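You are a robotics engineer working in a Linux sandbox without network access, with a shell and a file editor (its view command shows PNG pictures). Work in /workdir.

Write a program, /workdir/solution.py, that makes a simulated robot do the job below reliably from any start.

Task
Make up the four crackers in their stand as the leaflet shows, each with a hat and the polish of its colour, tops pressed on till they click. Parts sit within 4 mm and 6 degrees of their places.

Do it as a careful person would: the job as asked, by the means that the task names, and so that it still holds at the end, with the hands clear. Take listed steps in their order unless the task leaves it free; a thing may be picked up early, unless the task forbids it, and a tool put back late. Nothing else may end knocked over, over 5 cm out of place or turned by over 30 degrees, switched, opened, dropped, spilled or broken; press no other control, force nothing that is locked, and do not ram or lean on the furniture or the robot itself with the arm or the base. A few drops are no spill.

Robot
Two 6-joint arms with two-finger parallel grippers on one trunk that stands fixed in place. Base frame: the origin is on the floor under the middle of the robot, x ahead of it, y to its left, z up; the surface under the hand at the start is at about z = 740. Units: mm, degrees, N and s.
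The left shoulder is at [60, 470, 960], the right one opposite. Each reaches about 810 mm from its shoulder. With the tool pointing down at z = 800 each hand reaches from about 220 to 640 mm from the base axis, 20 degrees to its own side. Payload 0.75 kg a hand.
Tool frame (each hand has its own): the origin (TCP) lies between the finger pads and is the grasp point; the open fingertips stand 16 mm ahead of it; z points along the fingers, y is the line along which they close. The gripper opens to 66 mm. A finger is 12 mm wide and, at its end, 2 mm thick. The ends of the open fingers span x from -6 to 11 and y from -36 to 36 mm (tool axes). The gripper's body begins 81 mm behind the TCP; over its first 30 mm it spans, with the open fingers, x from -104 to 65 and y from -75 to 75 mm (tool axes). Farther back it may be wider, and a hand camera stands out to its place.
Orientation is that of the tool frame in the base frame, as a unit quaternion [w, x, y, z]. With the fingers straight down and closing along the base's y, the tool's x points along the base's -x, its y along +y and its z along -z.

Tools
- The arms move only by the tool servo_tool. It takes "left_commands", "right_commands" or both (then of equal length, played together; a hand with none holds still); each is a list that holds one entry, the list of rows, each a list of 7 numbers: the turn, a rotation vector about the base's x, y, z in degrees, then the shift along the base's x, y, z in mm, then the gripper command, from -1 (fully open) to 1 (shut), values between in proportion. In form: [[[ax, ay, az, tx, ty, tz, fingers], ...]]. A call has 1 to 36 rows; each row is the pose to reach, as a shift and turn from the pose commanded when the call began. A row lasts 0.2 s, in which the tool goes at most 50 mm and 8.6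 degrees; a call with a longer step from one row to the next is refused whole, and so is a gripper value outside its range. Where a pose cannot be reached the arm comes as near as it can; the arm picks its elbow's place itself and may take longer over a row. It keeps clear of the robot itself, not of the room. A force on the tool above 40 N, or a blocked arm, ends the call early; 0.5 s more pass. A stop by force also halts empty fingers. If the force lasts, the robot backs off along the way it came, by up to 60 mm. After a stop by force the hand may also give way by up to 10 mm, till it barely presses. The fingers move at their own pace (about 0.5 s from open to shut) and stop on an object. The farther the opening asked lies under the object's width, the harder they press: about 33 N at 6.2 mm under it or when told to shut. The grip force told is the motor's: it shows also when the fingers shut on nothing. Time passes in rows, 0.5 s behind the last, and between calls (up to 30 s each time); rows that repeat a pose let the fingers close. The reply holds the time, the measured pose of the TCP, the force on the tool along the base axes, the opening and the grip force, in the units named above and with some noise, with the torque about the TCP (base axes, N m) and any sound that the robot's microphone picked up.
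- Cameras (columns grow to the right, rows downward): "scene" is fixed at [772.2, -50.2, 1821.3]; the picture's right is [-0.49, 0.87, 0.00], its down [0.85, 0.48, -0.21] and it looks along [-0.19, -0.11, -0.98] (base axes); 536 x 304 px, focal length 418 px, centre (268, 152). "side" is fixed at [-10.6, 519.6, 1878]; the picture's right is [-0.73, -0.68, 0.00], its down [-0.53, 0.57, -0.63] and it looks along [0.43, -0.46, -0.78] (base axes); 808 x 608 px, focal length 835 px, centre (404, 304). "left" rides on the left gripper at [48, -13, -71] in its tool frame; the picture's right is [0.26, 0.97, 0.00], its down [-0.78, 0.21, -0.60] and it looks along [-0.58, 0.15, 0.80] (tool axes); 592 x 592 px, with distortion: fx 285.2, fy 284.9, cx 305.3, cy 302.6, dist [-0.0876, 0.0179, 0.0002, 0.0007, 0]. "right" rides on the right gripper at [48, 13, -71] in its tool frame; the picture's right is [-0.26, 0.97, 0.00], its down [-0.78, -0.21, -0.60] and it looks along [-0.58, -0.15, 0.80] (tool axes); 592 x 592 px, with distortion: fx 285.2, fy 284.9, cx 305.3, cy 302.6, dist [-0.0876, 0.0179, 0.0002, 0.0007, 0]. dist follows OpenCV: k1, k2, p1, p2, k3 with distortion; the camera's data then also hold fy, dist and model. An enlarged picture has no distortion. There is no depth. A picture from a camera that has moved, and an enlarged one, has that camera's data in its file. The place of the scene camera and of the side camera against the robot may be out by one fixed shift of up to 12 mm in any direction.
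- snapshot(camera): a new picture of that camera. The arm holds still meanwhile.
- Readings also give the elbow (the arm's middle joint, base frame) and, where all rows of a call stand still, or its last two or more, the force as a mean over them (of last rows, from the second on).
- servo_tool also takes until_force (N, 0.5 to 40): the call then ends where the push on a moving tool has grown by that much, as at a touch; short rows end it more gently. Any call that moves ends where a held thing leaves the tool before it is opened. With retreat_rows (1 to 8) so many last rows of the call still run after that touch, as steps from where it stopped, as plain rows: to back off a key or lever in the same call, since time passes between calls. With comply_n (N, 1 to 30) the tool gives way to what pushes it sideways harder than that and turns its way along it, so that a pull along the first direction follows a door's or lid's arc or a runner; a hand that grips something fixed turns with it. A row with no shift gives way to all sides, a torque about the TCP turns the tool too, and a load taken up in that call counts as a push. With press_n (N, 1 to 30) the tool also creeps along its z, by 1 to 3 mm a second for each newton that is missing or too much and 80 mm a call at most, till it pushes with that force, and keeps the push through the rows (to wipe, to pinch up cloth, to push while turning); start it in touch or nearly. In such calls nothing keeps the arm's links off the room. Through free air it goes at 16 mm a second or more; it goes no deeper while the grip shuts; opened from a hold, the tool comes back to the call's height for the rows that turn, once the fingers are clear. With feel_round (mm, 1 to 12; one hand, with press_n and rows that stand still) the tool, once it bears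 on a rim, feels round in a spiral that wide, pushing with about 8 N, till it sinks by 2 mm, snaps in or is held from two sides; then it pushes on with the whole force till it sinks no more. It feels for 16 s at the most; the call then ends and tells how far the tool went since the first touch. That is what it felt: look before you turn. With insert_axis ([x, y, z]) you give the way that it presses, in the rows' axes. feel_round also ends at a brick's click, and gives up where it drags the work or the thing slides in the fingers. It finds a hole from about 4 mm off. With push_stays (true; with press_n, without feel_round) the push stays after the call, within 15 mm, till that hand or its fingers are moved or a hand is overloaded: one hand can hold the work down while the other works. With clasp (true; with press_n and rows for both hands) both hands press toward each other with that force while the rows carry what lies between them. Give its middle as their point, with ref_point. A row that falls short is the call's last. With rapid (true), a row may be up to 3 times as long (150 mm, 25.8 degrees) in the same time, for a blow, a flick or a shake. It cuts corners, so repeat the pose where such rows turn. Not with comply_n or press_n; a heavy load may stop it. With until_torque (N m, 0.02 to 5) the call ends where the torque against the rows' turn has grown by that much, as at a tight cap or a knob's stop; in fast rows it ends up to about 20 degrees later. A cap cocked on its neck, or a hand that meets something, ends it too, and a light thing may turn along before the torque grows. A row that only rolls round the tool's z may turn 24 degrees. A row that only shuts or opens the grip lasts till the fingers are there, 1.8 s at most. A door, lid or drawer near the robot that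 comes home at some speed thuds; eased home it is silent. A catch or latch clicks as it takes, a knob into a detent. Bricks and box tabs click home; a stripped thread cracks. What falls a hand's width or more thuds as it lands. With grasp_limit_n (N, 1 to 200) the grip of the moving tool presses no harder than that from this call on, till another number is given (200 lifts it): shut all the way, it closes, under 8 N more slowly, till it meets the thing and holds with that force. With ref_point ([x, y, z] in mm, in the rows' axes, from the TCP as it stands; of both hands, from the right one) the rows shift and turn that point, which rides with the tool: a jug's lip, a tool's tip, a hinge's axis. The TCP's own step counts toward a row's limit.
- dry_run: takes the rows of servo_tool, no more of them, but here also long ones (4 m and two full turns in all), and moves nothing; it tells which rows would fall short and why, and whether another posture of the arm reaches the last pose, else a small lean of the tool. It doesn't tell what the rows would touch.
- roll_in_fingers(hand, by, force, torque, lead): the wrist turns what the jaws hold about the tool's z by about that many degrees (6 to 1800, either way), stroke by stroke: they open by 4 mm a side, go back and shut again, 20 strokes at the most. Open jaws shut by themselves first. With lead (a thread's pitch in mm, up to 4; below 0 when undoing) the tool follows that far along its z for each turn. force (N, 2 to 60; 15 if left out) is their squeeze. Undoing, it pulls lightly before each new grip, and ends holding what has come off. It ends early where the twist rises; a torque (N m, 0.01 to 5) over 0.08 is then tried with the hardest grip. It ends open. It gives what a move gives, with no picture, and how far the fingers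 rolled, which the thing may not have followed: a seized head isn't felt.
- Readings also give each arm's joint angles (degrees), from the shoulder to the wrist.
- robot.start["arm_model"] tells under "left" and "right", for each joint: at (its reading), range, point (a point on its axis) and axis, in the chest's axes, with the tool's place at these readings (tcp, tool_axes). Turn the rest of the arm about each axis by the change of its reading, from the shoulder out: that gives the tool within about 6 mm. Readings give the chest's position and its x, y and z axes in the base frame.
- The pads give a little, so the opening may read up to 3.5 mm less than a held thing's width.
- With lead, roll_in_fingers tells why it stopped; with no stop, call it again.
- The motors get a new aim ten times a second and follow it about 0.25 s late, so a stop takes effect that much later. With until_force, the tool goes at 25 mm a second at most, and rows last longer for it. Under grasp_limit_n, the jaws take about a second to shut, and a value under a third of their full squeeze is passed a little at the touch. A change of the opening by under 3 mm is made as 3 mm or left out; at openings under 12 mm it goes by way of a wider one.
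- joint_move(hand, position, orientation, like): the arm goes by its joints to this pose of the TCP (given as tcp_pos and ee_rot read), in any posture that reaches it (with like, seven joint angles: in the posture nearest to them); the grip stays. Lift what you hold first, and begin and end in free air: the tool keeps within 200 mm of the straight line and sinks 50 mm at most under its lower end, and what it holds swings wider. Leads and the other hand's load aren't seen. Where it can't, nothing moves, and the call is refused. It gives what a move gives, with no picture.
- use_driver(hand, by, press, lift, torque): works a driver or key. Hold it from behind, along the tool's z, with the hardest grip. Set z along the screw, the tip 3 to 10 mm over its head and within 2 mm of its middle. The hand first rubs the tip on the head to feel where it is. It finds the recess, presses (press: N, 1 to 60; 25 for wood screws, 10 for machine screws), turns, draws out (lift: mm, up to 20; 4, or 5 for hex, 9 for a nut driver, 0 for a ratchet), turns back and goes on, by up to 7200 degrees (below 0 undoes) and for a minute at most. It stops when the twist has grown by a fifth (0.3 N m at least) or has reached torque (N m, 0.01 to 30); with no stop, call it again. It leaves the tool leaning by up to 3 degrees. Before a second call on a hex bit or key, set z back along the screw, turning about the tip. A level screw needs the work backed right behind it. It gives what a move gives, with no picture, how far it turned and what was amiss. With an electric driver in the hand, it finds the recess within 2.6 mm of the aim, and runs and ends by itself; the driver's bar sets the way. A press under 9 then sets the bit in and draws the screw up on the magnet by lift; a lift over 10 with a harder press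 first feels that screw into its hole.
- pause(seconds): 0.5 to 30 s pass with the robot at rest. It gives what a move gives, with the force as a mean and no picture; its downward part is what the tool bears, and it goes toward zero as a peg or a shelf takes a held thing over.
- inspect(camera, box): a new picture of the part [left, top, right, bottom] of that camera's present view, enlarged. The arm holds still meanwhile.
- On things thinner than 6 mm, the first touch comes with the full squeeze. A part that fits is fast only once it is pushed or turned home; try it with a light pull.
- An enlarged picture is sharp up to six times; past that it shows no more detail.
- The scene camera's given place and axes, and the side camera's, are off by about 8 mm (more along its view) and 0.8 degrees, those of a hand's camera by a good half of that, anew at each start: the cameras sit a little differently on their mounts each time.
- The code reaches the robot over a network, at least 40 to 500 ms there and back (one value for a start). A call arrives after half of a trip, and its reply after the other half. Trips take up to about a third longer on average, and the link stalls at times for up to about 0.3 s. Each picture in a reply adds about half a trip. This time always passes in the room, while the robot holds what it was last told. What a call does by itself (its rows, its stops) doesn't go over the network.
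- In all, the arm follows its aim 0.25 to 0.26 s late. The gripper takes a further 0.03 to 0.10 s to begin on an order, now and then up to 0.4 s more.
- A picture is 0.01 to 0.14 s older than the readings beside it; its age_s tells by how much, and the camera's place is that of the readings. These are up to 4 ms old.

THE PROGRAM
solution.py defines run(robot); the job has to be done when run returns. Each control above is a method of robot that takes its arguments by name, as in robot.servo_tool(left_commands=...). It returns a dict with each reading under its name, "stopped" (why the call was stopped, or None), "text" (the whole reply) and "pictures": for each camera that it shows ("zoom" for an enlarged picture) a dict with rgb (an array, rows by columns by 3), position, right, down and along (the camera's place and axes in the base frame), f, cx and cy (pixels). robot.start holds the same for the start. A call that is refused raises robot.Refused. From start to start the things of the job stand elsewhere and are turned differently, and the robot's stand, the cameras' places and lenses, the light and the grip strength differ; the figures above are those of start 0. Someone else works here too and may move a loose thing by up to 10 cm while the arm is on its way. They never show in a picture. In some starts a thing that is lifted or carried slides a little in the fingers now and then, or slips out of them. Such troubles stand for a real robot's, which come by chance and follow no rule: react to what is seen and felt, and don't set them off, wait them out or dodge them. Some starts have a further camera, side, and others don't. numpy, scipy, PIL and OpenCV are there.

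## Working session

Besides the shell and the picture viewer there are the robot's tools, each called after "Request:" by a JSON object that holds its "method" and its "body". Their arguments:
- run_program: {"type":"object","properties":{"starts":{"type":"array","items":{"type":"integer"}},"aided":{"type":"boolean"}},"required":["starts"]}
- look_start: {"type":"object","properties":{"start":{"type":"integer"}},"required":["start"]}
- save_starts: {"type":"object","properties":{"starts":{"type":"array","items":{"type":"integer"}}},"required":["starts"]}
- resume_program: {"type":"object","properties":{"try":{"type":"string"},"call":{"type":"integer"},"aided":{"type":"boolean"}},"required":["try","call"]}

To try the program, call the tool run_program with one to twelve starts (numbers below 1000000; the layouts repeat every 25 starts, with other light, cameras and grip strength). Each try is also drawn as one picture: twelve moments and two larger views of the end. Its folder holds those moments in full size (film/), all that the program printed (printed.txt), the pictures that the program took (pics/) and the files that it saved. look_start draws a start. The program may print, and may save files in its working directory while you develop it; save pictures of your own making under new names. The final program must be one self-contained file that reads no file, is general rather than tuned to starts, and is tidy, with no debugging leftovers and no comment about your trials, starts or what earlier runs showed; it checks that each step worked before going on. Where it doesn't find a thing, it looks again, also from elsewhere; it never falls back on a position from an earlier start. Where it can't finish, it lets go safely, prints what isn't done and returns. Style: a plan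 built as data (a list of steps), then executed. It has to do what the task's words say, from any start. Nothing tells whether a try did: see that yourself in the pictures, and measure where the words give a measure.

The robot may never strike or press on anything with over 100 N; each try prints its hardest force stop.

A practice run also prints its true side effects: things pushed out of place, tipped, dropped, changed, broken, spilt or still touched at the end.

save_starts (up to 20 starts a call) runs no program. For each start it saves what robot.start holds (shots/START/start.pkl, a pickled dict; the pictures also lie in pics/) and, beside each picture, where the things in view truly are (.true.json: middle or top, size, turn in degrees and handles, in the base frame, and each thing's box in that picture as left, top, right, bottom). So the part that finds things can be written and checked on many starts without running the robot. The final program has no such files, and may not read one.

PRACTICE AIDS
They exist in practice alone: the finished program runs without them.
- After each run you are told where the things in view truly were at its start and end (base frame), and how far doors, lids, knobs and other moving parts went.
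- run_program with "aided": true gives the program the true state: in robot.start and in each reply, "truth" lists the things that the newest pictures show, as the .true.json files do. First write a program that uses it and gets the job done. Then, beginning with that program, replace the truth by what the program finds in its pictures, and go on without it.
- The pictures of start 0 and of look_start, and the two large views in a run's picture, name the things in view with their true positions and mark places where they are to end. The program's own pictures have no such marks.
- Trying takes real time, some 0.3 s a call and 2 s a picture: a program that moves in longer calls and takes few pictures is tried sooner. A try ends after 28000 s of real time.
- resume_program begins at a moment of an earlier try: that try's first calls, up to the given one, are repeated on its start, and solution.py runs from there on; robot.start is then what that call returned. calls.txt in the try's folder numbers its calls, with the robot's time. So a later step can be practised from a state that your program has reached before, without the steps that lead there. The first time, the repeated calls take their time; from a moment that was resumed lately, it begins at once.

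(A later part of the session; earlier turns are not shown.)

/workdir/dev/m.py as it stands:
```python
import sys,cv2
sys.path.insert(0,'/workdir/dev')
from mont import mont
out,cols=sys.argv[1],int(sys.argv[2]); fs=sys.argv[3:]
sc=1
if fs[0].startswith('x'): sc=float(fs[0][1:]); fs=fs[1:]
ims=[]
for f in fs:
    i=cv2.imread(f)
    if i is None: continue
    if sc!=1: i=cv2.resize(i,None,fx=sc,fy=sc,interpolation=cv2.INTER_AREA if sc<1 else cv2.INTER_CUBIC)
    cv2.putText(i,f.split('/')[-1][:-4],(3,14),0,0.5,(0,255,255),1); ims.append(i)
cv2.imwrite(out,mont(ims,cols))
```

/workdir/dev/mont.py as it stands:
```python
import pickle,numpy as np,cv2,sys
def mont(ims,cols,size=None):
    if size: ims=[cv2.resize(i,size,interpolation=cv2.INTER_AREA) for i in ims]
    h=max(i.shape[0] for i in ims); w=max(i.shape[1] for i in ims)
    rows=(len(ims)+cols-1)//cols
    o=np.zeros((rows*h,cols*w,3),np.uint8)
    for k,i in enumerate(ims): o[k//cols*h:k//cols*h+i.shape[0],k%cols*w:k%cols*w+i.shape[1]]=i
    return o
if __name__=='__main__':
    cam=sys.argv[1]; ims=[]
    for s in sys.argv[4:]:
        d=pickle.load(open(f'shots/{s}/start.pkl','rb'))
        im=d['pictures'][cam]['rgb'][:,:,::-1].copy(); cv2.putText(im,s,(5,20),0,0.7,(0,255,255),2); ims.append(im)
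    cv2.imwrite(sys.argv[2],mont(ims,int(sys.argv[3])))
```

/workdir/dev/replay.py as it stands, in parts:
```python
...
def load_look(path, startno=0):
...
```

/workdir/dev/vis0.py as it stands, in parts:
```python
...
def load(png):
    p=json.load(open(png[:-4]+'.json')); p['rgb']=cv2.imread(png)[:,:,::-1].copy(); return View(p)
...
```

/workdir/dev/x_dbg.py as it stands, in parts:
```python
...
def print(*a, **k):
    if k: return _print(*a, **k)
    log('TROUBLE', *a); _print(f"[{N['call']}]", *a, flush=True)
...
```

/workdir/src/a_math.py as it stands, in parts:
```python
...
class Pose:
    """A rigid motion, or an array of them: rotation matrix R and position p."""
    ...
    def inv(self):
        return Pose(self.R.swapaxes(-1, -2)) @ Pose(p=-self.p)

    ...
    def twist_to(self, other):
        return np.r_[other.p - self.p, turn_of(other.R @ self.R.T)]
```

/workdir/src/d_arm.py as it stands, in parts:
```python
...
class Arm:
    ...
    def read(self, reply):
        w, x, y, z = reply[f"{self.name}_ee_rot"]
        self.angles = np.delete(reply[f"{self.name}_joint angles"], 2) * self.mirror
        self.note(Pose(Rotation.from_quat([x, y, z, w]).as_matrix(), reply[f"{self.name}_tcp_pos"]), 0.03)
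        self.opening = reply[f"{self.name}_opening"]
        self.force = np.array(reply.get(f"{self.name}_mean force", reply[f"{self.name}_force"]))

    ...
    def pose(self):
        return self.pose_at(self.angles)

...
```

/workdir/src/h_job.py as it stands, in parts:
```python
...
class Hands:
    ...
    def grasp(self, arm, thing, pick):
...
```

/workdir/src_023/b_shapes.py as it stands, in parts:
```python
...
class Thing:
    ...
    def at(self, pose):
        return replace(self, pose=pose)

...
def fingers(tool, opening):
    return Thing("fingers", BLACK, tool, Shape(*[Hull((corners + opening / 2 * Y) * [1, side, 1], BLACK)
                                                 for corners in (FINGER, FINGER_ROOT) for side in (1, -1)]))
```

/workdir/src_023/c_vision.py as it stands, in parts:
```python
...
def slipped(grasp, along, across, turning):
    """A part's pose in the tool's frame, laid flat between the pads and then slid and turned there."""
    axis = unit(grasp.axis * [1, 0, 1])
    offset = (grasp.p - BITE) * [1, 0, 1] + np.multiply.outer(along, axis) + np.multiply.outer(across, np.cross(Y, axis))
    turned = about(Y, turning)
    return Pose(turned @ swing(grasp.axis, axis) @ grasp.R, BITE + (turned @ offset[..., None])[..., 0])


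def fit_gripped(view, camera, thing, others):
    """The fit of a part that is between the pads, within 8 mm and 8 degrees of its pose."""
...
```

```bash
cd /workdir; grep -E "^\[[0-9]+\] (take|enter|seated|TROUBLE|END|survey)|wiggle" runs/024_start0/log.txt | cut -c1-170
```

```text
[11] survey 14s lost []
[28] take blue base [373.2 -13.3 790.8] left tilt 55 bite 77 cost 0.4 to [649.5  37.1 747.9] t=86
[38] enter blue base blue 0 t=114
[48]    wiggle moved [-1.2  2.1 -7.3] F [-3.5  1.8  1.4]
[54] seated blue base 0
[54] take gold base [ 712.6 -390.   791. ] right tilt 55 bite 77 cost 0.4 to [651.  -42.8 747.8] t=157
[64] enter gold base gold 0 t=179
[75]    wiggle moved [-3.1 -1.8 -8.6] F [-2.6 -1.7  0.3]
[81] seated gold base 0
[81] take green base [644.6 172.4 791. ] left tilt 30 bite 77 cost 4.3 to [305.  75. 740.] t=225
[99] take green base [304.3  77.  790.9] right tilt 40 bite 77 cost 0.2 to [ 651.  -123.7  747.9] t=273
[110] enter green base green 0 t=299
[124] seated green base 0
[124] take red base [ 502.9 -273.8  791.1] right tilt 30 bite 77 cost 0.1 to [ 650.9 -204.   748. ] t=335
[133] enter red base red 0 t=355
[146] seated red base 0
[146] take the hat [484.2 -20.  764. ] left tilt 48 bite 41 cost 0.4 to [650.   37.6 821.4] t=389
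[157] enter the hat blue 0 t=415
[169] seated the hat 0
[169] take the hat [ 486.4 -487.2  763.9] right tilt 55 bite 41 cost 0.4 to [650.4 -43.7 821.5] t=443
[179] enter the hat gold 0 t=465
[192] seated the hat 0
[192] take the hat [ 405.6 -362.5  763.9] right tilt 40 bite 41 cost 0.2 to [ 651.9 -122.9  821.4] t=498
[201] enter the hat green 0 t=517
[215] seated the hat 0
[215] take the hat [545.  -14.6 763.9] right tilt 30 bite 41 cost 0.1 to [ 649.7 -202.8  821.6] t=548
[224] enter the hat red 0 t=564
[236] seated the hat 0
[236] take blue polish [ 639.3 -315.5  773. ] right tilt 76 bite 58 cost 4.2 to [648.2  38.4 817.8] t=589
[245] enter blue polish blue 0 t=605
[259] seated blue polish 0
[259] take gold polish [ 624.8 -381.1  773.1] right tilt 55 bite 58 cost 0.5 to [648.7 -43.1 817.8] t=644
[268] enter gold polish gold 0 t=659
[281] seated gold polish 0
[281] take green polish [ 616.2 -423.7  772.9] right tilt 40 bite 58 cost 0.2 to [ 651.5 -121.3  818.2] t=694
[290] enter green polish green 0 t=710
[303] seated green polish 0
[303] take red polish [539.9 173.7 773.1] left tilt 0 bite 58 cost 4.1 to [290.   0. 740.] t=752
[321] take red polish [290.7   0.3 773. ] right tilt 30 bite 58 cost 0.1 to [ 649.7 -203.1  818.4] t=791
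[331] enter red polish red 0 t=813
[343] seated red polish 0
[343] take blue top [ 699.9 -591.8  763.7] right tilt 55 bite 36 cost 5.0 to [320.  45. 740.] t=849
[361] take blue top [321.7  46.5 798.7] left tilt 48 bite 36 cost 0.4 to [649.   37.6 836.2] t=893
[371] enter blue top blue 0 t=915
[389] seated blue top 0
[389] take gold top [420.6 154.9 764. ] left tilt 48 bite 36 cost 5.4 to [290. -45. 740.] t=979
[407] take gold top [290.7 -45.9 799. ] right tilt 62 bite 36 cost 0.5 to [650.1 -43.3 836.2] t=1027
[418] enter gold top gold 0 t=1052
[436] seated gold top 0
[436] take green top [ 411.6 -182.6  764.1] right tilt 48 bite 36 cost 0.7 to [ 652.  -123.2  836.2] t=1113
[444] TROUBLE fit the top of the green cracker: the right arm was stopped: stopped in row 6 (right hand): the held thing left the tool; the commanded pose is now the meas
[459] survey 2s lost []
[459] take green top [ 407.  -168.2  763.4] right tilt 69 bite 36 cost 0.8 to [ 651.2 -122.8  836.2] t=1145
[468] enter green top green 0 t=1162
[488] seated green top 0
[488] take red top [575.5 267.6 763.7] left tilt 83 bite 36 cost 5.5 to [291.  -15.  763.4] t=1225
[506] take red top [349.1 -15.4 763.4] right tilt 69 bite 36 cost 0.6 to [ 650.4 -202.5  836.4] t=1263
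[516] enter red top red 0 t=1285
[531] seated red top 0
[541] survey 1s lost []
[541] END t=1351
```

```bash
cd /workdir && grep -E "^\[[0-9]+\] (take|enter|seated|TROUBLE|END|survey)|wiggle" runs/024_start3/log.txt | cut -c1-170
```

```text
[11] survey 15s lost []
[28] take red base [ 444.6 -193.7  791. ] right tilt 15 bite 77 cost 4.8 to [290. 105. 740.] t=79
[45] take red base [289.  104.5 790.9] left tilt 55 bite 77 cost 0.7 to [654.9  26.  747.8] t=118
[60] enter red base red 0 t=146
[73]    wiggle moved [-1.8  1.4 -9.3] F [-4.2  3.1  1.5]
[79] seated red base 0
[79] take green base [453.8 325.4 790.9] left tilt 0 bite 77 cost 4.3 to [290. 105. 740.] t=192
[96] take green base [288.5 106.1 790.9] right tilt 40 bite 77 cost 0.3 to [628.9 -50.  747.9] t=227
[106] enter green base green 0 t=249
[113]    wiggle moved [ -3.7  -2.9 -10.1] F [-7.1 -5.1 -0.5]
[119] seated green base 0
[119] take gold base [ 334.1 -246.6  791. ] right tilt 30 bite 77 cost 0.1 to [ 603.2 -126.3  748.1] t=283
[128] enter gold base gold 0 t=298
[136]    wiggle moved [-1.6 -1.9 -6.9] F [-3.4 -2.3  0.2]
[142] seated gold base 0
[142] take blue base [257.5 -14.6 790.8] right tilt 15 bite 77 cost 0.0 to [ 577.6 -202.4  748.4] t=335
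[151] enter blue base blue 0 t=352
[160]    wiggle moved [-0.7 -1.6 -4.9] F [1.  0.  0.9]
[166] seated blue base 0
[166] take the hat [676.6 139.6 764. ] left tilt 62 bite 41 cost 0.5 to [655.   26.8 821.4] t=388
[177] enter the hat red 0 t=411
[190] seated the hat 0
[190] take the hat [ 676.3 -316.9  764. ] right tilt 48 bite 41 cost 0.3 to [628.8 -51.5 821.7] t=443
[200] enter the hat green 0 t=463
[213] seated the hat 0
[213] take the hat [426.7  99.5 763.9] right tilt 30 bite 41 cost 0.1 to [ 602.8 -125.1  821.9] t=489
[222] enter the hat gold 0 t=502
[234] seated the hat 0
[234] take the hat [ 270. -358.  764.] right tilt 15 bite 41 cost 0.1 to [ 577.2 -202.6  822. ] t=525
[243] enter the hat blue 0 t=539
[256] seated the hat 0
[256] take red polish [350.7 -26.1 772.8] left tilt 62 bite 58 cost 0.5 to [654.5  26.3 818. ] t=566
[266] enter red polish red 0 t=586
[279] seated red polish 0
[279] take green polish [ 614.  -287.   772.8] right tilt 48 bite 58 cost 0.3 to [628.1 -50.3 818.1] t=615
[290] enter green polish green 0 t=638
[298]    wiggle moved [-2.1 -1.7 -9.7] F [-5.4 -4.9 -0.4]
[306] seated green polish 0
[306] take gold polish [ 446.9 -119.   773. ] right tilt 30 bite 58 cost 0.1 to [ 602.3 -125.6  818.4] t=683
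[315] enter gold polish gold 0 t=695
[324] TROUBLE fit the polish of the gold cracker: gold polish is not where it was
[339] survey 1s lost []
[347] take gold polish [289.7  30.5 773. ] right tilt 30 bite 58 cost 0.1 to [ 602.2 -127.4  817.7] t=766
[356] enter gold polish gold 0 t=778
[364] TROUBLE fit the polish of the gold cracker: gold polish is not where it was
[379] survey 1s lost []
[388] take gold polish [291.3  60.2 773. ] right tilt 30 bite 58 cost 0.1 to [ 602.6 -128.2  817.7] t=864
[397] enter gold polish gold 0 t=878
[410] seated gold polish 0
[410] take blue polish [ 513.8 -297.6  772.8] right tilt 15 bite 58 cost 0.0 to [ 577.7 -204.7  817.9] t=918
[419] enter blue polish blue 0 t=930
[428]    wiggle moved [-0.7 -0.9 -7.6] F [-6.3 -3.2 -1.9]
[431] TROUBLE fit the polish of the blue cracker: the right arm cannot go straight to where it should
[446] survey 1s lost []
[454] take blue polish [288.7 -60.5 773. ] right tilt 15 bite 58 cost 0.0 to [ 576.6 -204.4  817.1] t=1018
[463] enter blue polish blue 0 t=1031
[475] TROUBLE fit the polish of the blue cracker: blue polish is not where it was
[490] survey 1s lost []
[498] take blue polish [288.1 -91.4 773. ] right tilt 15 bite 58 cost 0.0 to [ 576.4 -204.5  816.9] t=1119
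[507] enter blue polish blue 0 t=1132
[521] seated blue polish 0
[521] take red top [589.8 230.9 763.8] left tilt 62 bite 36 cost 0.5 to [654.4  22.6 836.5] t=1172
[532] enter red top red 0 t=1193
[549] seated red top 0
[549] take green top [ 399.9 -499.5  763.5] right tilt 48 bite 36 cost 1.3 to [628.7 -53.2 836.2] t=1242
[560] enter green top green 0 t=1262
[580] seated green top 0
[580] take gold top [408.    6.6 764.4] right tilt 48 bite 36 cost 0.3 to [ 603.  -127.5  836.2] t=1314
[589] enter gold top gold 0 t=1329
[605] seated gold top 0
[605] take blue top [ 629.2 -541.2  763.5] right tilt 48 bite 36 cost 0.3 to [ 577.9 -204.4  835.8] t=1381
[614] enter blue top blue 0 t=1395
[632] seated blue top 0
[642] survey 1s lost []
[642] END t=1453
```

View /workdir/runs/024_start3/film.png

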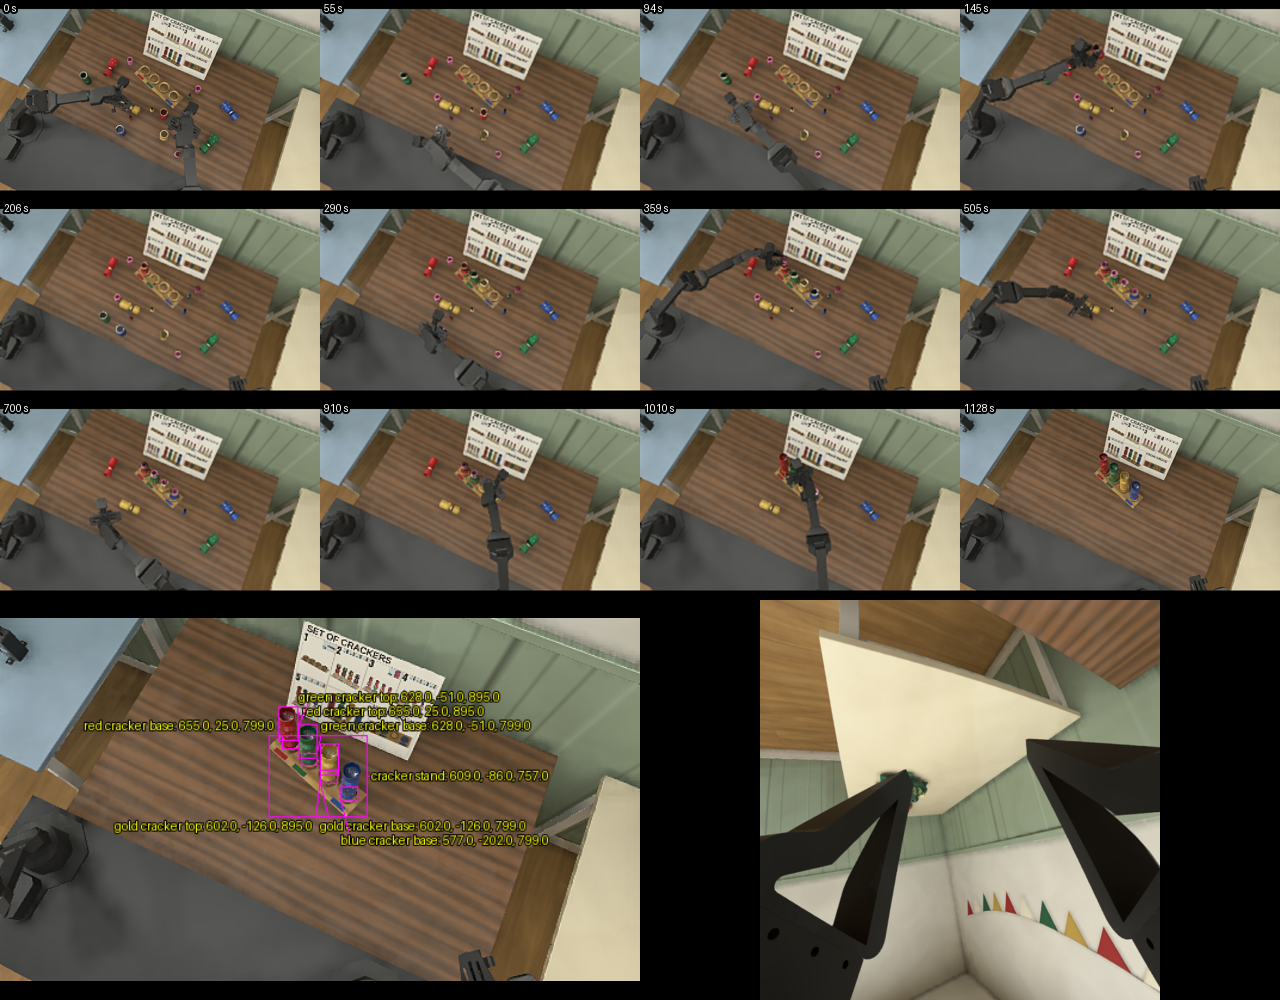

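```bash
cd /workdir && awk -F'[][]' '($2>=306 && $2<=326)|| ($2>=419 && $2<=432) || ($2>=463 && $2<=476)' runs/024_start3/log.txt | cut -c1-260; cat dev/zoom.py dev/replay.py
```

```text
[306]    look r 0.3s jump [-0.1  0.1  0.1] grp:52 | grp moved [0.2 1.1 0.2] at [627.2 -49.8 813.6] ax [-0.   0.2]
[306] seated green polish 0
[306] take gold polish [ 446.9 -119.   773. ] right tilt 30 bite 58 cost 0.1 to [ 602.3 -125.6  818.4] t=683
[306]    route r 0.1s [ 54.  22.  98. -38.  42.  77.] [ 54.  27.  98. -38.  42.  77.]
[308]    look r 0.2s jump [-0.8  0.1 -0.1] gop:86 | gop moved [-0.5  0.3  0.2] at [ 446.5 -118.5  739.9] ax [ 0.1 -0.1]
[309]    move r by [ 13.9   0.4 -25.7] miss [-0.4 -1.2 -0.4] F [-2.7 -3.1  1.9] op 33.3
[310]    look r 0.2s jump [-0.1  0.1  0.2] gop:76 | gop moved [ 0.1 -0.1  0.1] at [ 446.5 -118.4  739.9] ax [ 0.1 -0.1]
[311]    move r by [ 14.5   1.1 -24.1] miss [ 0.5 -1.5  0.3] F [-2.3 -1.9  1.5] op 33.3
[312]    look r 0.2s jump [0.5 0.8 0.2] gop:74 | gop moved [ 0.6 -0.8 -0.2] at [ 446.4 -118.4  739.9] ax [ 0.1 -0.1]
[313]    grip 0 12 -> 13.5 ff 9.9
[314]    move r by [ 0.  0. 35.] miss [-1.1 -1.3 -2.7] F [ 0.4 -0.7 -2.2] op 13.5
[315]    look r 0.4s jump [-0.  -0.1  0.4] gop:56 | grasp d [-0.3  0.1  0.7 -0.4  0.2  0.3] end [ 445.7 -120.2  772.1]
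[315] enter gold polish gold 0 t=695
[315]    route r 0.3s [ 51.  20.  93. -37.  41.  74.] [ 36.  43.  48. -12.  60.  19.]
[317]    look r 0.3s jump [ 0.6 -0.5 -0.5] gop:66 | grasp d [ 0.1  0.2 -0.8 -0.   0.2  0. ] end [ 603.8 -128.4  889.1]
[317]    off polish along 0.7 across -2.9 over mouth 27.0 tilt 0.2
[318]    move r by [ -1.4   2.7 -16. ] miss [-0.5 -0.1 -1.8] F [2.8 2.  1.6] op 13.5
[319]    look r 0.3s jump [-0.2 -0.2 -0.2] gop:65 h:83 | h moved [-1.   1.   0.1] at [ 602.3 -125.7  814. ] ax [-0.   0.1] | grasp d [ 0.   0.  -0.1 -0.1  0.1  0.1] end [ 601.9 -126.   871.2]
[319]    off polish along -0.5 across -0.2 over mouth 9.2 tilt 0.2
[320]    step [-0.    0.    0.   -0.   -0.41  0.  ] by [1.3 1.1 0.7] miss [-0.3 -0.5 -0.6] dq miss [-0.01  0.03  0.02 -0.02  0.11 -0.05] F [-2.9 -0.6 -1.4]
[321]    step [0.   1.44 0.   0.   0.   0.  ] by [ -2.   -1.4 -16.3] miss [0.1 0.5 2.3] dq miss [-0.02 -0.22  0.01  0.14 -0.    0.  ] F [-0.7 -0.8  0.5]
[322]    look r 0.3s jump [ 0.  -0.  -0.1] gop:59 | grasp d [ 0.4  0.1 -0.  -0.   0.7  0. ] end [ 600.6 -126.4  857.1]
[322]    off polish along -1.3 across -0.3 over mouth -4.8 tilt 1.8
[323]    move r by [ -0.3  -0.  -40.1] miss [-0.4 -0.8 -1.1] F [1.1 1.  0.8] op 13.5
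[324]    look r 2.0s jump [-0.1  0.  -0.1] gop:0 | grasp d [0. 0. 0. 0. 0. 0.] end [ 601.3 -126.6  815.8]
[324] TROUBLE fit the polish of the gold cracker: gold polish is not where it was
[324] recover  t=715
[326]    step [0. 0. 0. 0. 0. 0.] by [0. 0. 0.] miss [-0.1 -0.1  0. ] dq miss [ 0.    0.01 -0.03  0.    0.06  0.  ] F [ 0.4 -0.2  0.3]
[419]    look r 0.2s jump [-0.2  0.2  0.2] blp:69 | grasp d [-0.7 -0.3  2.3 -1.5  1.3  0.5] end [ 513.2 -299.2  770. ]
[419] enter blue polish blue 0 t=930
[419]    route r 0.3s [23. 16. 96. -9. 44. 27.] [ 31.  42.  47. -12.  79.  37.]
[421]    look r 0.3s jump [0.4 0.5 0.2] blp:65 gop:29 | grasp d [ 0.2 -0.5  0.5  0.4  0.5 -0.1] end [ 576.7 -204.7  888.5]
[421]    off polish along -1.3 across -0.3 over mouth 27.0 tilt 0.8
[422]    move r by [  0.4  -0.6 -16. ] miss [-0.1 -1.8 -5.1] F [7.5 3.8 1.1] op 13.7
[423]    look r 0.3s jump [-0.3  0.3  0.1] blp:63 h:72 gop:26 | h moved [-1.5 -0.4  0.4] at [ 577.9 -204.8  813.5] ax [0.1 0.1] | grasp d [-0.2 -0.4 -0.1  0.5 -0.4 -0.2] end [ 577.1 -207.2  867.6]
[423]    off polish along -0.0 across -2.6 over mouth 6.1 tilt 0.9
[424]    step [ 0.    0.    0.    0.32 -0.63  0.  ] by [1.6 2.8 0.3] miss [ 1.1 -0.8  0.2] dq miss [-0.04  0.02 -0.02 -0.19 -0.11  0.05] F [-2.3 -0.4 -0.4]
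[425]    step [0.   0.   0.   0.29 0.11 0.  ] by [-1.1  0.8 -0.3] miss [0.5 0.1 0.1] dq miss [-0.02  0.   -0.01  0.01 -0.11 -0.02] F [1.9 0.  0.7]
[426]    step [0.   1.31 0.   0.   0.   0.  ] by [ -1.9  -1.1 -13.4] miss [-0.2  0.2  1.4] dq miss [ 0.02 -0.17  0.04  0.01  0.03  0.  ] F [0.4 0.1 0.9]
[427]    look r 0.4s jump [-0.1  0.3 -0.7] blp:62 | grasp d [-1.3  0.2 -1.6 -0.2 -3.   0.1] end [ 577.8 -204.8  857.1]
[427]    off polish along 0.7 across -0.1 over mouth -4.4 tilt 2.2
[428]    wiggle moved [-0.7 -0.9 -7.6] F [-6.3 -3.2 -1.9]
[429]    look r 0.4s jump [-0.4  0.  -0.2] blp:58 | grasp d [ 2.8 -0.4  0.2  0.5  4.7 -0.1] end [ 573.9 -206.   848.4]
[429]    off polish along -1.9 across -2.2 over mouth -13.1 tilt 3.5
[430]    move r by [ -0.   -0.2 -33.7] miss [-0.8  0.3 -2.4] F [6.2 4.6 0. ] op 13.7
[431]    look r 1.9s jump [-0.4  0.2  0.1] blp:38 | grasp d [-51.3  -0.3 -10.1   0.2 -51.5   0. ] end [ 621.6 -210.1  837.8]
[431]    off polish along 44.0 across 8.4 over mouth -23.7 tilt 51.2
[431] TROUBLE fit the polish of the blue cracker: the right arm cannot go straight to where it should
[431] recover  t=966
[463]    look r 0.2s jump [-0.4  0.   0.2] blp:65 | grasp d [-0.5  2.3  1.6 -0.3  1.   0.1] end [289.  -60.7 770.3]
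[463] enter blue polish blue 0 t=1031
[463]    route r 0.3s [ 67.   7.  95. -19.  52.  75.] [ 31.  41.  49. -12.  79.  43.]
[465]    look r 0.3s jump [-0.1 -0.6 -0.2] blp:71 gop:27 | grasp d [ 0.1 -0.1  0.6  0.   0.4  0.1] end [ 574.9 -206.3  887.3]
[465]    off polish along -0.9 across -2.5 over mouth 26.1 tilt 0.6
[466]    move r by [  0.9   2.  -15.1] miss [-1.   0.7 -2.3] F [0.8 0.5 1.4] op 13.7
[467]    look r 0.3s jump [-0.1  0.2 -0.7] blp:69 h:72 | h moved [-0.6 -0.1 -0.6] at [ 576.7 -204.3  813.3] ax [-0.1 -0. ] | grasp d [ 0.1 -0.1  0.   0.1  0.1  0. ] end [ 574.8 -203.8  869.2]
[467]    off polish along -1.9 across -0.2 over mouth 7.9 tilt 0.6
[468]    step [-0.    0.    0.   -0.33 -0.54  0.  ] by [2.8 0.1 0.6] miss [-0.4  1.  -0.7] dq miss [-0.04  0.06 -0.02  0.34 -0.07 -0.29] F [0.  0.7 0.2]
[469]    step [-0.    0.    0.   -0.23  0.    0.  ] by [ 0.5 -0.9  0.2] miss [-0.1  1.2 -1. ] dq miss [-0.02 -0.01  0.18  0.26 -0.32  0.01] F [4.6 3.  1.5]
[470]    step [-0.    0.    0.   -0.23  0.19  0.  ] by [-0.2 -1.4  0. ] miss [-0.   0.9 -0.1] dq miss [-0.02  0.01 -0.    0.21 -0.11 -0.01] F [ 0.4  1.2 -0.5]
[471]    step [-0.    0.    0.   -0.17  0.11  0.  ] by [ 0.  -0.9  0. ] miss [ 0.   0.8 -0. ] dq miss [-0.01 -0.    0.    0.17 -0.1  -0.  ] F [ 1.2  1.2 -0.3]
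[472]    step [0.   1.36 0.   0.   0.   0.  ] by [ -2.   -1.2 -13.9] miss [-0.8 -0.3 -0. ] dq miss [-0.01 -0.02  0.    0.07  0.18 -0.04] F [-1.7 -0.6  0.3]
[473]    look r 0.3s jump [-0.3  0.  -0.4] blp:67 | grasp d [ 0.1 -0.  -0.2  0.1  0.   0. ] end [ 574.2 -204.4  854.1]
[473]    off polish along -1.5 across -1.1 over mouth -7.3 tilt 1.8
[474]    move r by [  0.6  -1.  -38.8] miss [-0.5  0.6 -1.8] F [1.9 1.3 2.1] op 13.7
[475]    look r 2.1s jump [-0.6  0.3 -0.4] blp:0 | grasp d [0. 0. 0. 0. 0. 0.] end [ 575.  -203.5  813. ]
[475] TROUBLE fit the polish of the blue cracker: blue polish is not where it was
[475] recover  t=1061
# zoom.py scale run:call ... : held part close-ups with overlay
exec(open('/workdir/dev/replay.py').read())
fit_mount=lambda v,m,o:(m,1)
tiles=[]; sc=int(sys.argv[1]); W=1400//len(sys.argv[2:])//2; H=430
for a in sys.argv[2:]:
    run,c=a.split(':'); no=int(run.split('start')[1])
    w,arm,view,focus=load_look(f'runs/{run}/L{int(c):04d}.pkl',no)
    w.look(arm,focus); r=arm.riders(); cam=arm.camera()
    im=overlay(view,cam,[],sc); im=(255*(im/255)**.7).astype(np.uint8); im=overlay(view,cam,[t for t in w.known if cam.inv(t.middle)[2]>0],sc,im,others=r); im=overlay(view,cam,r[1:],sc,im,(255,255,0),w.known+r[:1])
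    u=(view.project(cam,r[1].middle if arm.held else focus[0].middle)*sc).astype(int).clip([W,H],[592*sc-W,592*sc-H])
    tiles.append(im[u[1]-H:u[1]+H,u[0]-W:u[0]+W])
cv2.imwrite('/tmp/a.png',np.hstack(tiles))
exec(open('/workdir/dev/lib.py').read())
def load_look(path, startno=0):
    state,pic=pickle.load(open(path,'rb')); st=pickle.loads(state)
    class R:
        start=start(startno%40)
        def snapshot(self,camera): return {'pictures':{camera:pic}}
    w=World(R())
    for a,e in zip(w.arms,st['errors']): a.errors=e
    arm=[a for a in w.arms if a.name==st['arm']][0]
    arm.mount,arm.told_mount,arm.opening,arm.looked_from=Pose(*st['mount']),Pose(*st['told']),st['opening'],st['looked']
    w.covariance=st['cov']
    for t,(k,c,R_,p,kn) in zip(w.things,st['things']):
        t.pose=Pose(R_,p)
        if kn: w.known.append(t)
    if st['held']: arm.held,arm.grasp=w.things[st['held'][0]],Pose(*st['held'][1:])
    view=View.of(pic); reading=view.pose@arm.told_mount.inv
    arm.angles=joint_angles(reading.shifted(-arm.shoulder))
    arm.reading,arm.pictures=reading,1000
    return w,arm,view,[w.things[i] for i in st['focus']]
```

```bash
cd /workdir && awk -F'[][]' '($2>=436 && $2<=447)' runs/024_start0/log.txt | cut -c1-260; python dev/bias.py runs/024_start0 runs/024_start3 2>&1 | tail -40
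```

```text
[436]    look r 0.3s jump [ 0.4 -0.   0.4] got:76 | got moved [ 1.7  0.6 -0.4] at [649.3 -42.7 835.5] ax [ 0.4 -0.4]
[436] seated gold top 0
[436] take green top [ 411.6 -182.6  764.1] right tilt 48 bite 36 cost 0.7 to [ 652.  -123.2  836.2] t=1113
[436]    route r 0.1s [ 45.  40.  71. -74.  30.  92.] [ 26.   0. 126. 100.  27.  59.] [ 26.  22. 126. 100.  27.  59.]
[438]    look r 0.1s jump [0.2 1.4 0.9] grt:64 | grt moved [-1.2  1.9  0.3] at [ 443.2 -131.9  763.9] ax [-29.2 -49.3]
[439]    move r by [  8.3  14.9 -16.6] miss [-0.4  0.6 -2.1] F [-2.2 -1.3  1.5] op 62.2
[440]    look r 0.1s jump [1.1 1.5 1.8] grt:56 | grt moved [-2.7 -0.1  0.1] at [ 443.2 -131.9  763.9] ax [-29.2 -49.3]
[441]    move r by [  6.9  15.  -20.5] miss [-0.4  1.  -0.2] F [-1.9 -2.1  1.5] op 62.2
[442]    look r 0.1s jump [1.2 1.5 1.4] grt:52 | grt moved [-2.4 -0.3 -0.3] at [ 443.1 -131.9  763.9] ax [-29.3 -49.3]
[443]    grip 0 14 -> 45.0 ff 12.0
[444]    !! servo_tool stopped in row 6 (right hand): the held thing left the tool; the commanded pose is now the measured one {'stopped in row 6 (right hand)': 'the held thing left the tool; the commanded pose is now the measured one'} ['stopped in row 6 (rig
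[444] TROUBLE fit the top of the green cracker: the right arm was stopped: stopped in row 6 (right hand): the held thing left the tool; the commanded pose is now the measured one
[444] recover  t=1129
[446]    step [0. 0. 0. 0. 0. 0.] by [0. 0. 0.] miss [ 0.  -0.   0.1] dq miss [ 0.   -0.01 -0.   -0.01 -0.02 -0.  ] F [-0.2  0.2 -1.8]
```

```bash
cd /workdir && python dev/m.py /tmp/a.png 3 x0.78 runs/024_start3/L0322.jpg runs/024_start3/L0324.jpg runs/024_start3/L0431.jpg runs/024_start3/L0475.jpg runs/024_start0/L0440.jpg runs/024_start0/L0442.jpg
```

```text
(no output)
```

View /tmp/a.png

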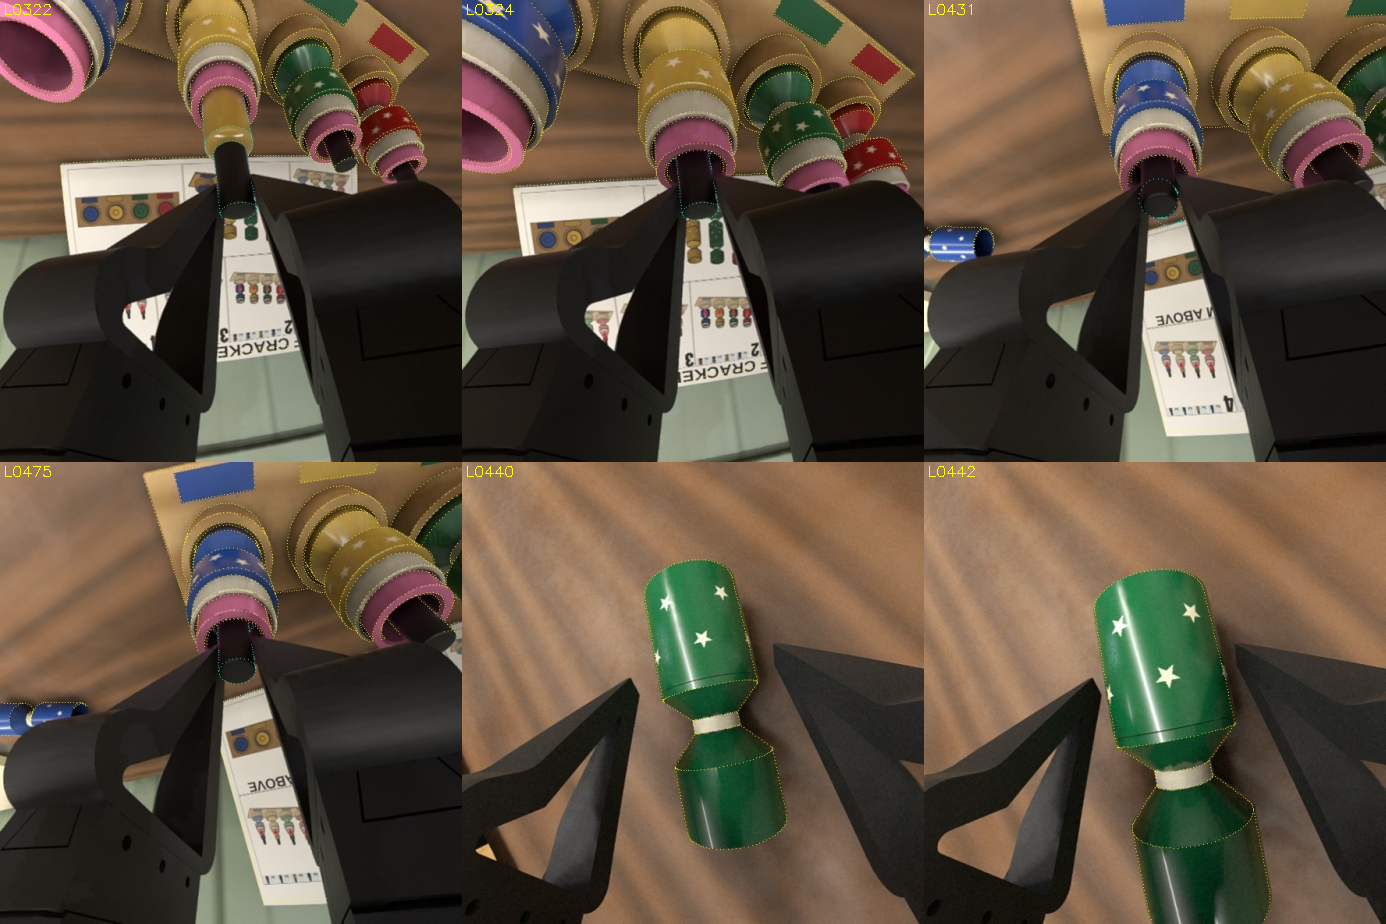

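```bash
cd /workdir && cat > dev/held5.py <<'E'
exec(open('/workdir/dev/replay.py').read())
fit_mount=lambda v,m,o:(m,1)
for run in sys.argv[2:]:
    no=int(run.split('start')[1])
    for f in sorted(glob.glob(f'runs/{run}/L*.pkl')):
        st=pickle.loads(pickle.load(open(f,'rb'))[0])
        if not st['held'] or st['things'][st['held'][0]][0] not in sys.argv[1].split(','): continue
        w,arm,view,focus=load_look(f,no)
        around=[fingers(Pose(),arm.opening),*[t.at(arm.pose.inv@t.pose) for t in w.known]]
        fit=fit_gripped(view,arm.mount,arm.held.at(arm.grasp),around)
        s=f"{f[-8:-4]} {arm.held} z {arm.pose(arm.grasp.p)[2]:.0f} seen {fit.seen[0]} match {fit.match[0]:.2f} merit {fit.merit:.1f} d {arm.grasp.twist_to(fit.things[0].pose).round(1)}"
        if fit.merit<6:
            al=[(fit_gripped(view,arm.mount,arm.held.at(slipped(arm.grasp,a,0,b)),around),a,b) for a,b in itertools.product((0,-15,15,-30,30),range(-90,91,15)) if a or b]
            al.sort(key=lambda x:-x[0].merit); s+=' | '+' '.join(f"({a},{b}):{x.seen[0]},{x.match[0]:.2f},{x.merit:.1f}" for x,a,b in al[:3])
        print(s,flush=True)
E
OMP_NUM_THREADS=1 python dev/held5.py polish 024_start3 | cut -c1-200 > /tmp/h1.txt & OMP_NUM_THREADS=1 python dev/held5.py polish,hat 024_start0 | cut -c1-200 > /tmp/h2.txt; wait; cat /tmp/h1.txt /tmp/h2.txt
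```

```text
0266 red polish z 770 seen 263 match 0.70 merit 8.9 d [-0.4  0.8 -0.1  0.6  1.6 -1.2]
0268 red polish z 889 seen 265 match 0.69 merit 8.9 d [-0.   0.3  0.  -0.1 -0.4  0.2]
0270 red polish z 869 seen 265 match 0.71 merit 9.1 d [-0.1 -0.   0.   0.  -0.1 -0. ]
0274 red polish z 852 seen 204 match 0.69 merit 7.7 d [ 1.2 -0.2 -2.1  0.1  2.6 -0.1]
0276 red polish z 816 seen 55 match 0.70 merit 4.1 d [-0.9  0.9  1.2 -0.4  0.8  0.4] | (0,15):54,0.74,4.3 (0,-15):83,0.58,3.9 (0,-30):81,0.43,2.5
0290 green polish z 772 seen 271 match 0.59 merit 7.3 d [ 0.5 -0.4 -0.  -0.7  3.   1. ]
0292 green polish z 890 seen 279 match 0.68 merit 8.9 d [-0.   0.3 -0.1 -0.2 -0.3  0.4]
0294 green polish z 870 seen 279 match 0.61 merit 7.7 d [ 0.1 -0.1 -0.3  0.1 -0.1 -0. ]
0297 green polish z 859 seen 273 match 0.45 merit 5.0 d [-2.4 -0.3  3.1  0.2 -5.1 -0.2] | (0,15):272,0.44,4.8 (0,-15):267,0.44,4.8 (-15,0):241,0.36,3.2
0299 green polish z 849 seen 231 match 0.47 merit 4.9 d [ 0.3 -0.2  0.2  0.1  1.  -0.1] | (0,15):243,0.41,4.0 (0,-15):226,0.31,2.4 (0,30):298,0.25,1.7
0301 green polish z 822 seen 128 match 0.43 merit 3.2 d [-1.9 -0.3  1.2  0.6 -4.8 -0.4] | (0,-15):121,0.41,2.9 (0,15):152,0.27,1.5 (0,-30):128,0.27,1.4
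0303 green polish z 817 seen 102 match 0.48 merit 3.3 d [-4.6  0.4  5.6 -0.4 -5.7  0.3] | (0,-15):100,0.47,3.2 (0,15):122,0.44,3.2 (0,-30):111,0.26,1.1
0315 gold polish z 772 seen 249 match 0.54 merit 6.2 d [-0.3  0.2 -1.1 -0.4 -0.1  0.2]
0317 gold polish z 889 seen 247 match 0.66 merit 8.0 d [ 0.1  0.2 -0.8 -0.   0.2  0. ]
0319 gold polish z 871 seen 249 match 0.65 merit 7.8 d [ 0.   0.  -0.1 -0.1  0.1  0.1]
0322 gold polish z 857 seen 247 match 0.51 merit 5.7 d [-2.  -0.1  0.7  0.4 -3.4 -0.2] | (0,-15):249,0.53,5.9 (-15,0):233,0.50,5.4 (0,15):207,0.52,5.3
0324 gold polish z 816 seen 94 match 0.34 merit 1.8 d [ 4.7 -0.4 -4.2  0.7  4.  -0.4] | (-30,-60):78,0.28,1.2 (0,15):169,0.23,1.1 (30,30):190,0.22,1.0
0341 gold polish z 776 seen 247 match 0.54 merit 6.2 d [-0.6 -0.2  0.6  0.1 -0.9 -0. ]
0343 gold polish z 753 seen 249 match 0.53 merit 6.0 d [ 0.   0.1 -1.2 -0.1 -0.2  0. ]
0356 gold polish z 772 seen 247 match 0.58 merit 6.7 d [ 0.2 -0.5  1.7 -0.1  0.4  0. ]
0358 gold polish z 888 seen 244 match 0.64 merit 7.6 d [ 0.   0.1 -0.6 -0.2 -0.5  0.2]
0360 gold polish z 873 seen 248 match 0.63 merit 7.6 d [-0.  -0.  -0.3  0.1 -0.2 -0. ]
0362 gold polish z 855 seen 230 match 0.56 merit 6.2 d [-1.  -0.5  1.1  0.4 -1.4 -0.2]
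0364 gold polish z 816 seen 100 match 0.35 merit 2.0 d [-0.7 -0.3  1.3  0.3  1.5 -0.2] | (0,15):159,0.25,1.3 (0,45):247,0.21,1.0 (15,30):195,0.21,0.9
0382 gold polish z 778 seen 249 match 0.70 merit 8.6 d [ 0.5  0.3 -0.4 -0.4  1.   0.3]
0384 gold polish z 752 seen 248 match 0.65 merit 7.8 d [ 0.  -0.   0.1  0.1  0.1  0. ]
0397 gold polish z 772 seen 256 match 0.53 merit 6.1 d [-0.5  0.4  0.5  0.3 -0.3 -0.2]
0399 gold polish z 888 seen 249 match 0.70 merit 8.7 d [ 0.4 -0.1  1.1  0.2  1.7 -0.1]
0401 gold polish z 869 seen 252 match 0.68 merit 8.4 d [ 0.   0.1 -0.9 -0.  -0.2  0. ]
0405 gold polish z 855 seen 221 match 0.59 merit 6.6 d [-0.1  0.3  1.1 -0.5  0.2  0.3]
0407 gold polish z 816 seen 94 match 0.40 merit 2.5 d [-0.8 -0.5  1.8  0.7  1.  -0.5] | (15,30):237,0.24,1.4 (15,45):280,0.20,0.8 (15,-75):139,0.22,0.8
0419 blue polish z 772 seen 221 match 0.69 merit 8.0 d [-0.7 -0.3  2.3 -1.5  1.3  0.5]
0421 blue polish z 889 seen 218 match 0.65 merit 7.4 d [ 0.2 -0.5  0.5  0.4  0.5 -0.1]
0423 blue polish z 868 seen 218 match 0.63 merit 7.1 d [-0.2 -0.4 -0.1  0.5 -0.4 -0.2]
0427 blue polish z 855 seen 224 match 0.59 merit 6.6 d [-0.4 -0.1 -0.7  0.2 -1.  -0.1]
0429 blue polish z 850 seen 207 match 0.56 merit 5.9 d [-1.  -0.2  0.9  0.1 -0.5 -0. ] | (0,15):189,0.58,6.0 (0,-15):229,0.54,6.0 (-15,0):193,0.54,5.4
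0431 blue polish z 812 seen 89 match 0.36 merit 2.0 d [ 1.6 -0.5  1.5 -0.   2.5  0.1] | (0,-60):134,0.38,2.6 (-15,0):80,0.41,2.3 (-15,-15):88,0.38,2.2
0448 blue polish z 772 seen 143 match 0.20 merit 0.6 d [ 3.6  0.1 -3.  -0.   1.1 -0. ] | (0,30):230,0.75,9.0 (0,45):224,0.75,8.9 (-15,60):219,0.71,8.3
0450 blue polish z 750 seen 222 match 0.48 merit 4.9 d [ 0.3 -0.3  1.3  0.4  1.3 -0.1] | (-15,0):216,0.49,5.0 (-15,15):214,0.47,4.6 (0,15):221,0.45,4.4
0463 blue polish z 772 seen 229 match 0.64 merit 7.5 d [-0.6  2.3  1.  -0.3  0.7  0.1]
0465 blue polish z 888 seen 224 match 0.71 merit 8.4 d [ 0.1 -0.1  0.6  0.   0.4  0.1]
0467 blue polish z 869 seen 225 match 0.70 merit 8.2 d [ 0.1 -0.1  0.1  0.1  0.1  0. ]
0473 blue polish z 854 seen 190 match 0.68 merit 7.3 d [ 0.3 -0.2  0.3  0.2  0.7  0.1]
0475 blue polish z 813 seen 85 match 0.44 merit 2.7 d [ 4.9  0.1 -1.4 -0.2  5.4  0.1] | (15,-60):154,0.26,1.4 (0,15):100,0.29,1.4 (0,-45):84,0.28,1.2
0492 blue polish z 774 seen 224 match 0.70 merit 8.2 d [ 0.2  0.6 -0.6 -0.6  0.2  0.3]
0494 blue polish z 754 seen 225 match 0.64 merit 7.4 d [ 0.1 -0.  -0.   0.   0.1  0.1]
0507 blue polish z 773 seen 237 match 0.68 merit 8.1 d [-0.6 -0.3  0.5  0.9  0.6 -0.3]
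0509 blue polish z 892 seen 232 match 0.69 merit 8.2 d [ 0.1  0.1  0.9 -0.1  0.3  0. ]
0511 blue polish z 873 seen 234 match 0.65 merit 7.7 d [ 0.1  0.2 -0.2 -0.2 -0.   0. ]
0516 blue polish z 853 seen 189 match 0.68 merit 7.2 d [ 0.6  0.3  0.7 -0.2  1.3  0.2]
0518 blue polish z 811 seen 83 match 0.41 merit 2.4 d [-0.3  0.7  3.3 -0.8  1.4  0.4] | (0,15):93,0.35,1.9 (-15,0):76,0.36,1.8 (-15,-15):80,0.33,1.6
0157 the hat z 771 seen 528 match 0.73 merit 13.4 d [-0.3 -0.3 -0.1  0.1  0.1 -0.1]
0159 the hat z 881 seen 520 match 0.68 merit 12.2 d [ 0.  -0.   0.2 -0.   0.1  0. ]
0161 the hat z 861 seen 519 match 0.70 merit 12.6 d [ 0.1 -0.  -0.1  0.   0.1 -0. ]
0164 the hat z 844 seen 470 match 0.68 merit 11.5 d [ 0.1 -0.  -0.2  0.   0.1 -0.1]
0166 the hat z 819 seen 301 match 0.68 merit 9.1 d [ 0.   0.1 -0.1 -0.2  0.1  0.2]
0179 the hat z 773 seen 299 match 0.52 merit 6.4 d [ 0.3 -2.4 -0.7  0.1 -0.6 -0.1]
0181 the hat z 880 seen 297 match 0.59 merit 7.5 d [ 0.4 -0.1  0.2 -0.   1.7  0. ]
0183 the hat z 862 seen 298 match 0.56 merit 7.0 d [-0.1  0.  -0.   0.  -0.2 -0. ]
0187 the hat z 843 seen 395 match 0.60 merit 9.0 d [-0.5 -0.1  0.1  0.1 -1.3 -0.1]
0189 the hat z 821 seen 236 match 0.73 merit 9.0 d [-0.6 -0.1  0.8 -0.  -0.1  0.1]
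0201 the hat z 774 seen 481 match 0.73 merit 12.7 d [ 0.  -1.7  0.2  0.1  0.1 -0.1]
0203 the hat z 877 seen 481 match 0.68 merit 11.7 d [ 0.2  0.  -0.1  0.   0.3 -0. ]
0205 the hat z 861 seen 481 match 0.71 merit 12.2 d [ 0.   0.1 -0.  -0.   0.   0. ]
0210 the hat z 843 seen 428 match 0.65 merit 10.4 d [ 0.2 -0.  -0.2  0.   0.2 -0. ]
0212 the hat z 822 seen 336 match 0.61 merit 8.4 d [-0.4 -0.1  0.5  0.  -0.2 -0. ]
0224 the hat z 779 seen 470 match 0.72 merit 12.3 d [-0.6 -0.6  0.9 -0.1  0.2  0.1]
0226 the hat z 867 seen 470 match 0.71 merit 12.1 d [ 0.1 -0.   0.   0.   0.2  0. ]
0228 the hat z 862 seen 468 match 0.74 merit 12.9 d [-0. -0.  0.  0.  0.  0.]
0231 the hat z 843 seen 416 match 0.68 merit 10.8 d [ 0.2  0.  -0.1  0.   0.2 -0. ]
0233 the hat z 823 seen 306 match 0.67 merit 9.0 d [-0.6 -0.1  0.5  0.1 -0.5 -0. ]
0245 blue polish z 772 seen 315 match 0.67 merit 9.2 d [ 0.4 -0.2 -2.6  0.1  2.5 -0.4]
0247 blue polish z 891 seen 318 match 0.64 merit 8.8 d [ 3.1  0.2  0.7  0.  -0.2  0.1]
0249 blue polish z 868 seen 318 match 0.58 merit 7.6 d [-0.2  0.   0.5  0.  -0.1  0.1]
0252 blue polish z 855 seen 243 match 0.63 merit 7.4 d [ 0.1 -0.  -0.7  0.1  0.7  0. ]
0254 blue polish z 819 seen 57 match 0.89 merit 5.6 d [-0.9  0.1 -0.5  0.1  2.5  0.4] | (0,15):70,0.74,4.9 (0,-15):71,0.66,4.3 (0,-45):73,0.45,2.6
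0256 blue polish z 815 seen 64 match 0.76 merit 4.9 d [ 2.2 -0.3 -4.7  0.1  2.3 -0.6] | (0,-15):42,0.77,4.0 (0,-30):61,0.50,2.7 (0,-45):55,0.48,2.5
0268 gold polish z 773 seen 273 match 0.58 merit 7.0 d [ 0.2  0.  -0.1  0.2  1.9 -0.2]
0270 gold polish z 887 seen 272 match 0.68 merit 8.8 d [-0.3  0.4  0.4 -0.2 -1.   0.3]
0272 gold polish z 872 seen 272 match 0.75 merit 9.9 d [ 0.3  0.1 -0.3 -0.   0.5  0.1]
0276 gold polish z 853 seen 213 match 0.66 merit 7.5 d [ 0.1  0.  -0.1  0.   0.1 -0. ]
0278 gold polish z 814 seen 63 match 0.58 merit 3.4 d [-0.2  0.   0.3  0.  -0.5 -0. ] | (0,-15):70,0.41,2.2 (0,15):107,0.35,2.1 (0,-30):69,0.37,1.9
0290 green polish z 774 seen 262 match 0.64 merit 8.0 d [-0.2 -0.2  0.  -1.6  0.5  1.5]
0292 green polish z 891 seen 256 match 0.59 merit 7.0 d [ 0.4 -0.5 -1.2  0.6  0.5 -0.5]
0294 green polish z 871 seen 260 match 0.58 merit 6.9 d [ 0.  -0.1 -0.1  0.  -0.  -0. ]
0298 green polish z 856 seen 254 match 0.55 merit 6.3 d [-2.6 -0.5  2.8  0.5 -4.2 -0.4]
0300 green polish z 819 seen 105 match 0.45 merit 3.0 d [-2.3 -1.5  2.2  1.  -0.4 -0.7] | (0,15):101,0.46,3.2 (0,-15):104,0.38,2.4 (30,-75):172,0.29,1.8
0313 red polish z 771 seen 215 match 0.65 merit 7.3 d [-0.1  0.6  1.4  1.6  0.5 -0.2]
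0315 red polish z 779 seen 210 match 0.58 merit 6.3 d [ 0.2  0.2  2.  -0.5  2.1  0. ]
0317 red polish z 755 seen 209 match 0.56 merit 5.9 d [-0.   0.1  0.7 -0.   0.4 -0. ] | (0,-15):212,0.57,6.1 (-15,0):202,0.53,5.3 (0,15):210,0.50,5.1
0331 red polish z 772 seen 255 match 0.66 merit 8.2 d [-0.7  0.1  0.3 -0.1  0.6  0.1]
0333 red polish z 892 seen 255 match 0.67 merit 8.4 d [ 0.1 -0.1  0.4 -0.1  0.6  0.1]
0335 red polish z 870 seen 247 match 0.65 merit 7.9 d [ 0.2 -0.   0.1  0.1  0.8  0. ]
0338 red polish z 856 seen 216 match 0.58 merit 6.3 d [ 1.2 -0.  -1.   0.1  1.3 -0. ]
0340 red polish z 814 seen 71 match 0.38 merit 2.0 d [ 3.9  0.3 -1.2 -0.3  5.6  0.3] | (0,-15):76,0.44,2.6 (15,15):137,0.31,1.9 (0,30):140,0.31,1.8
```

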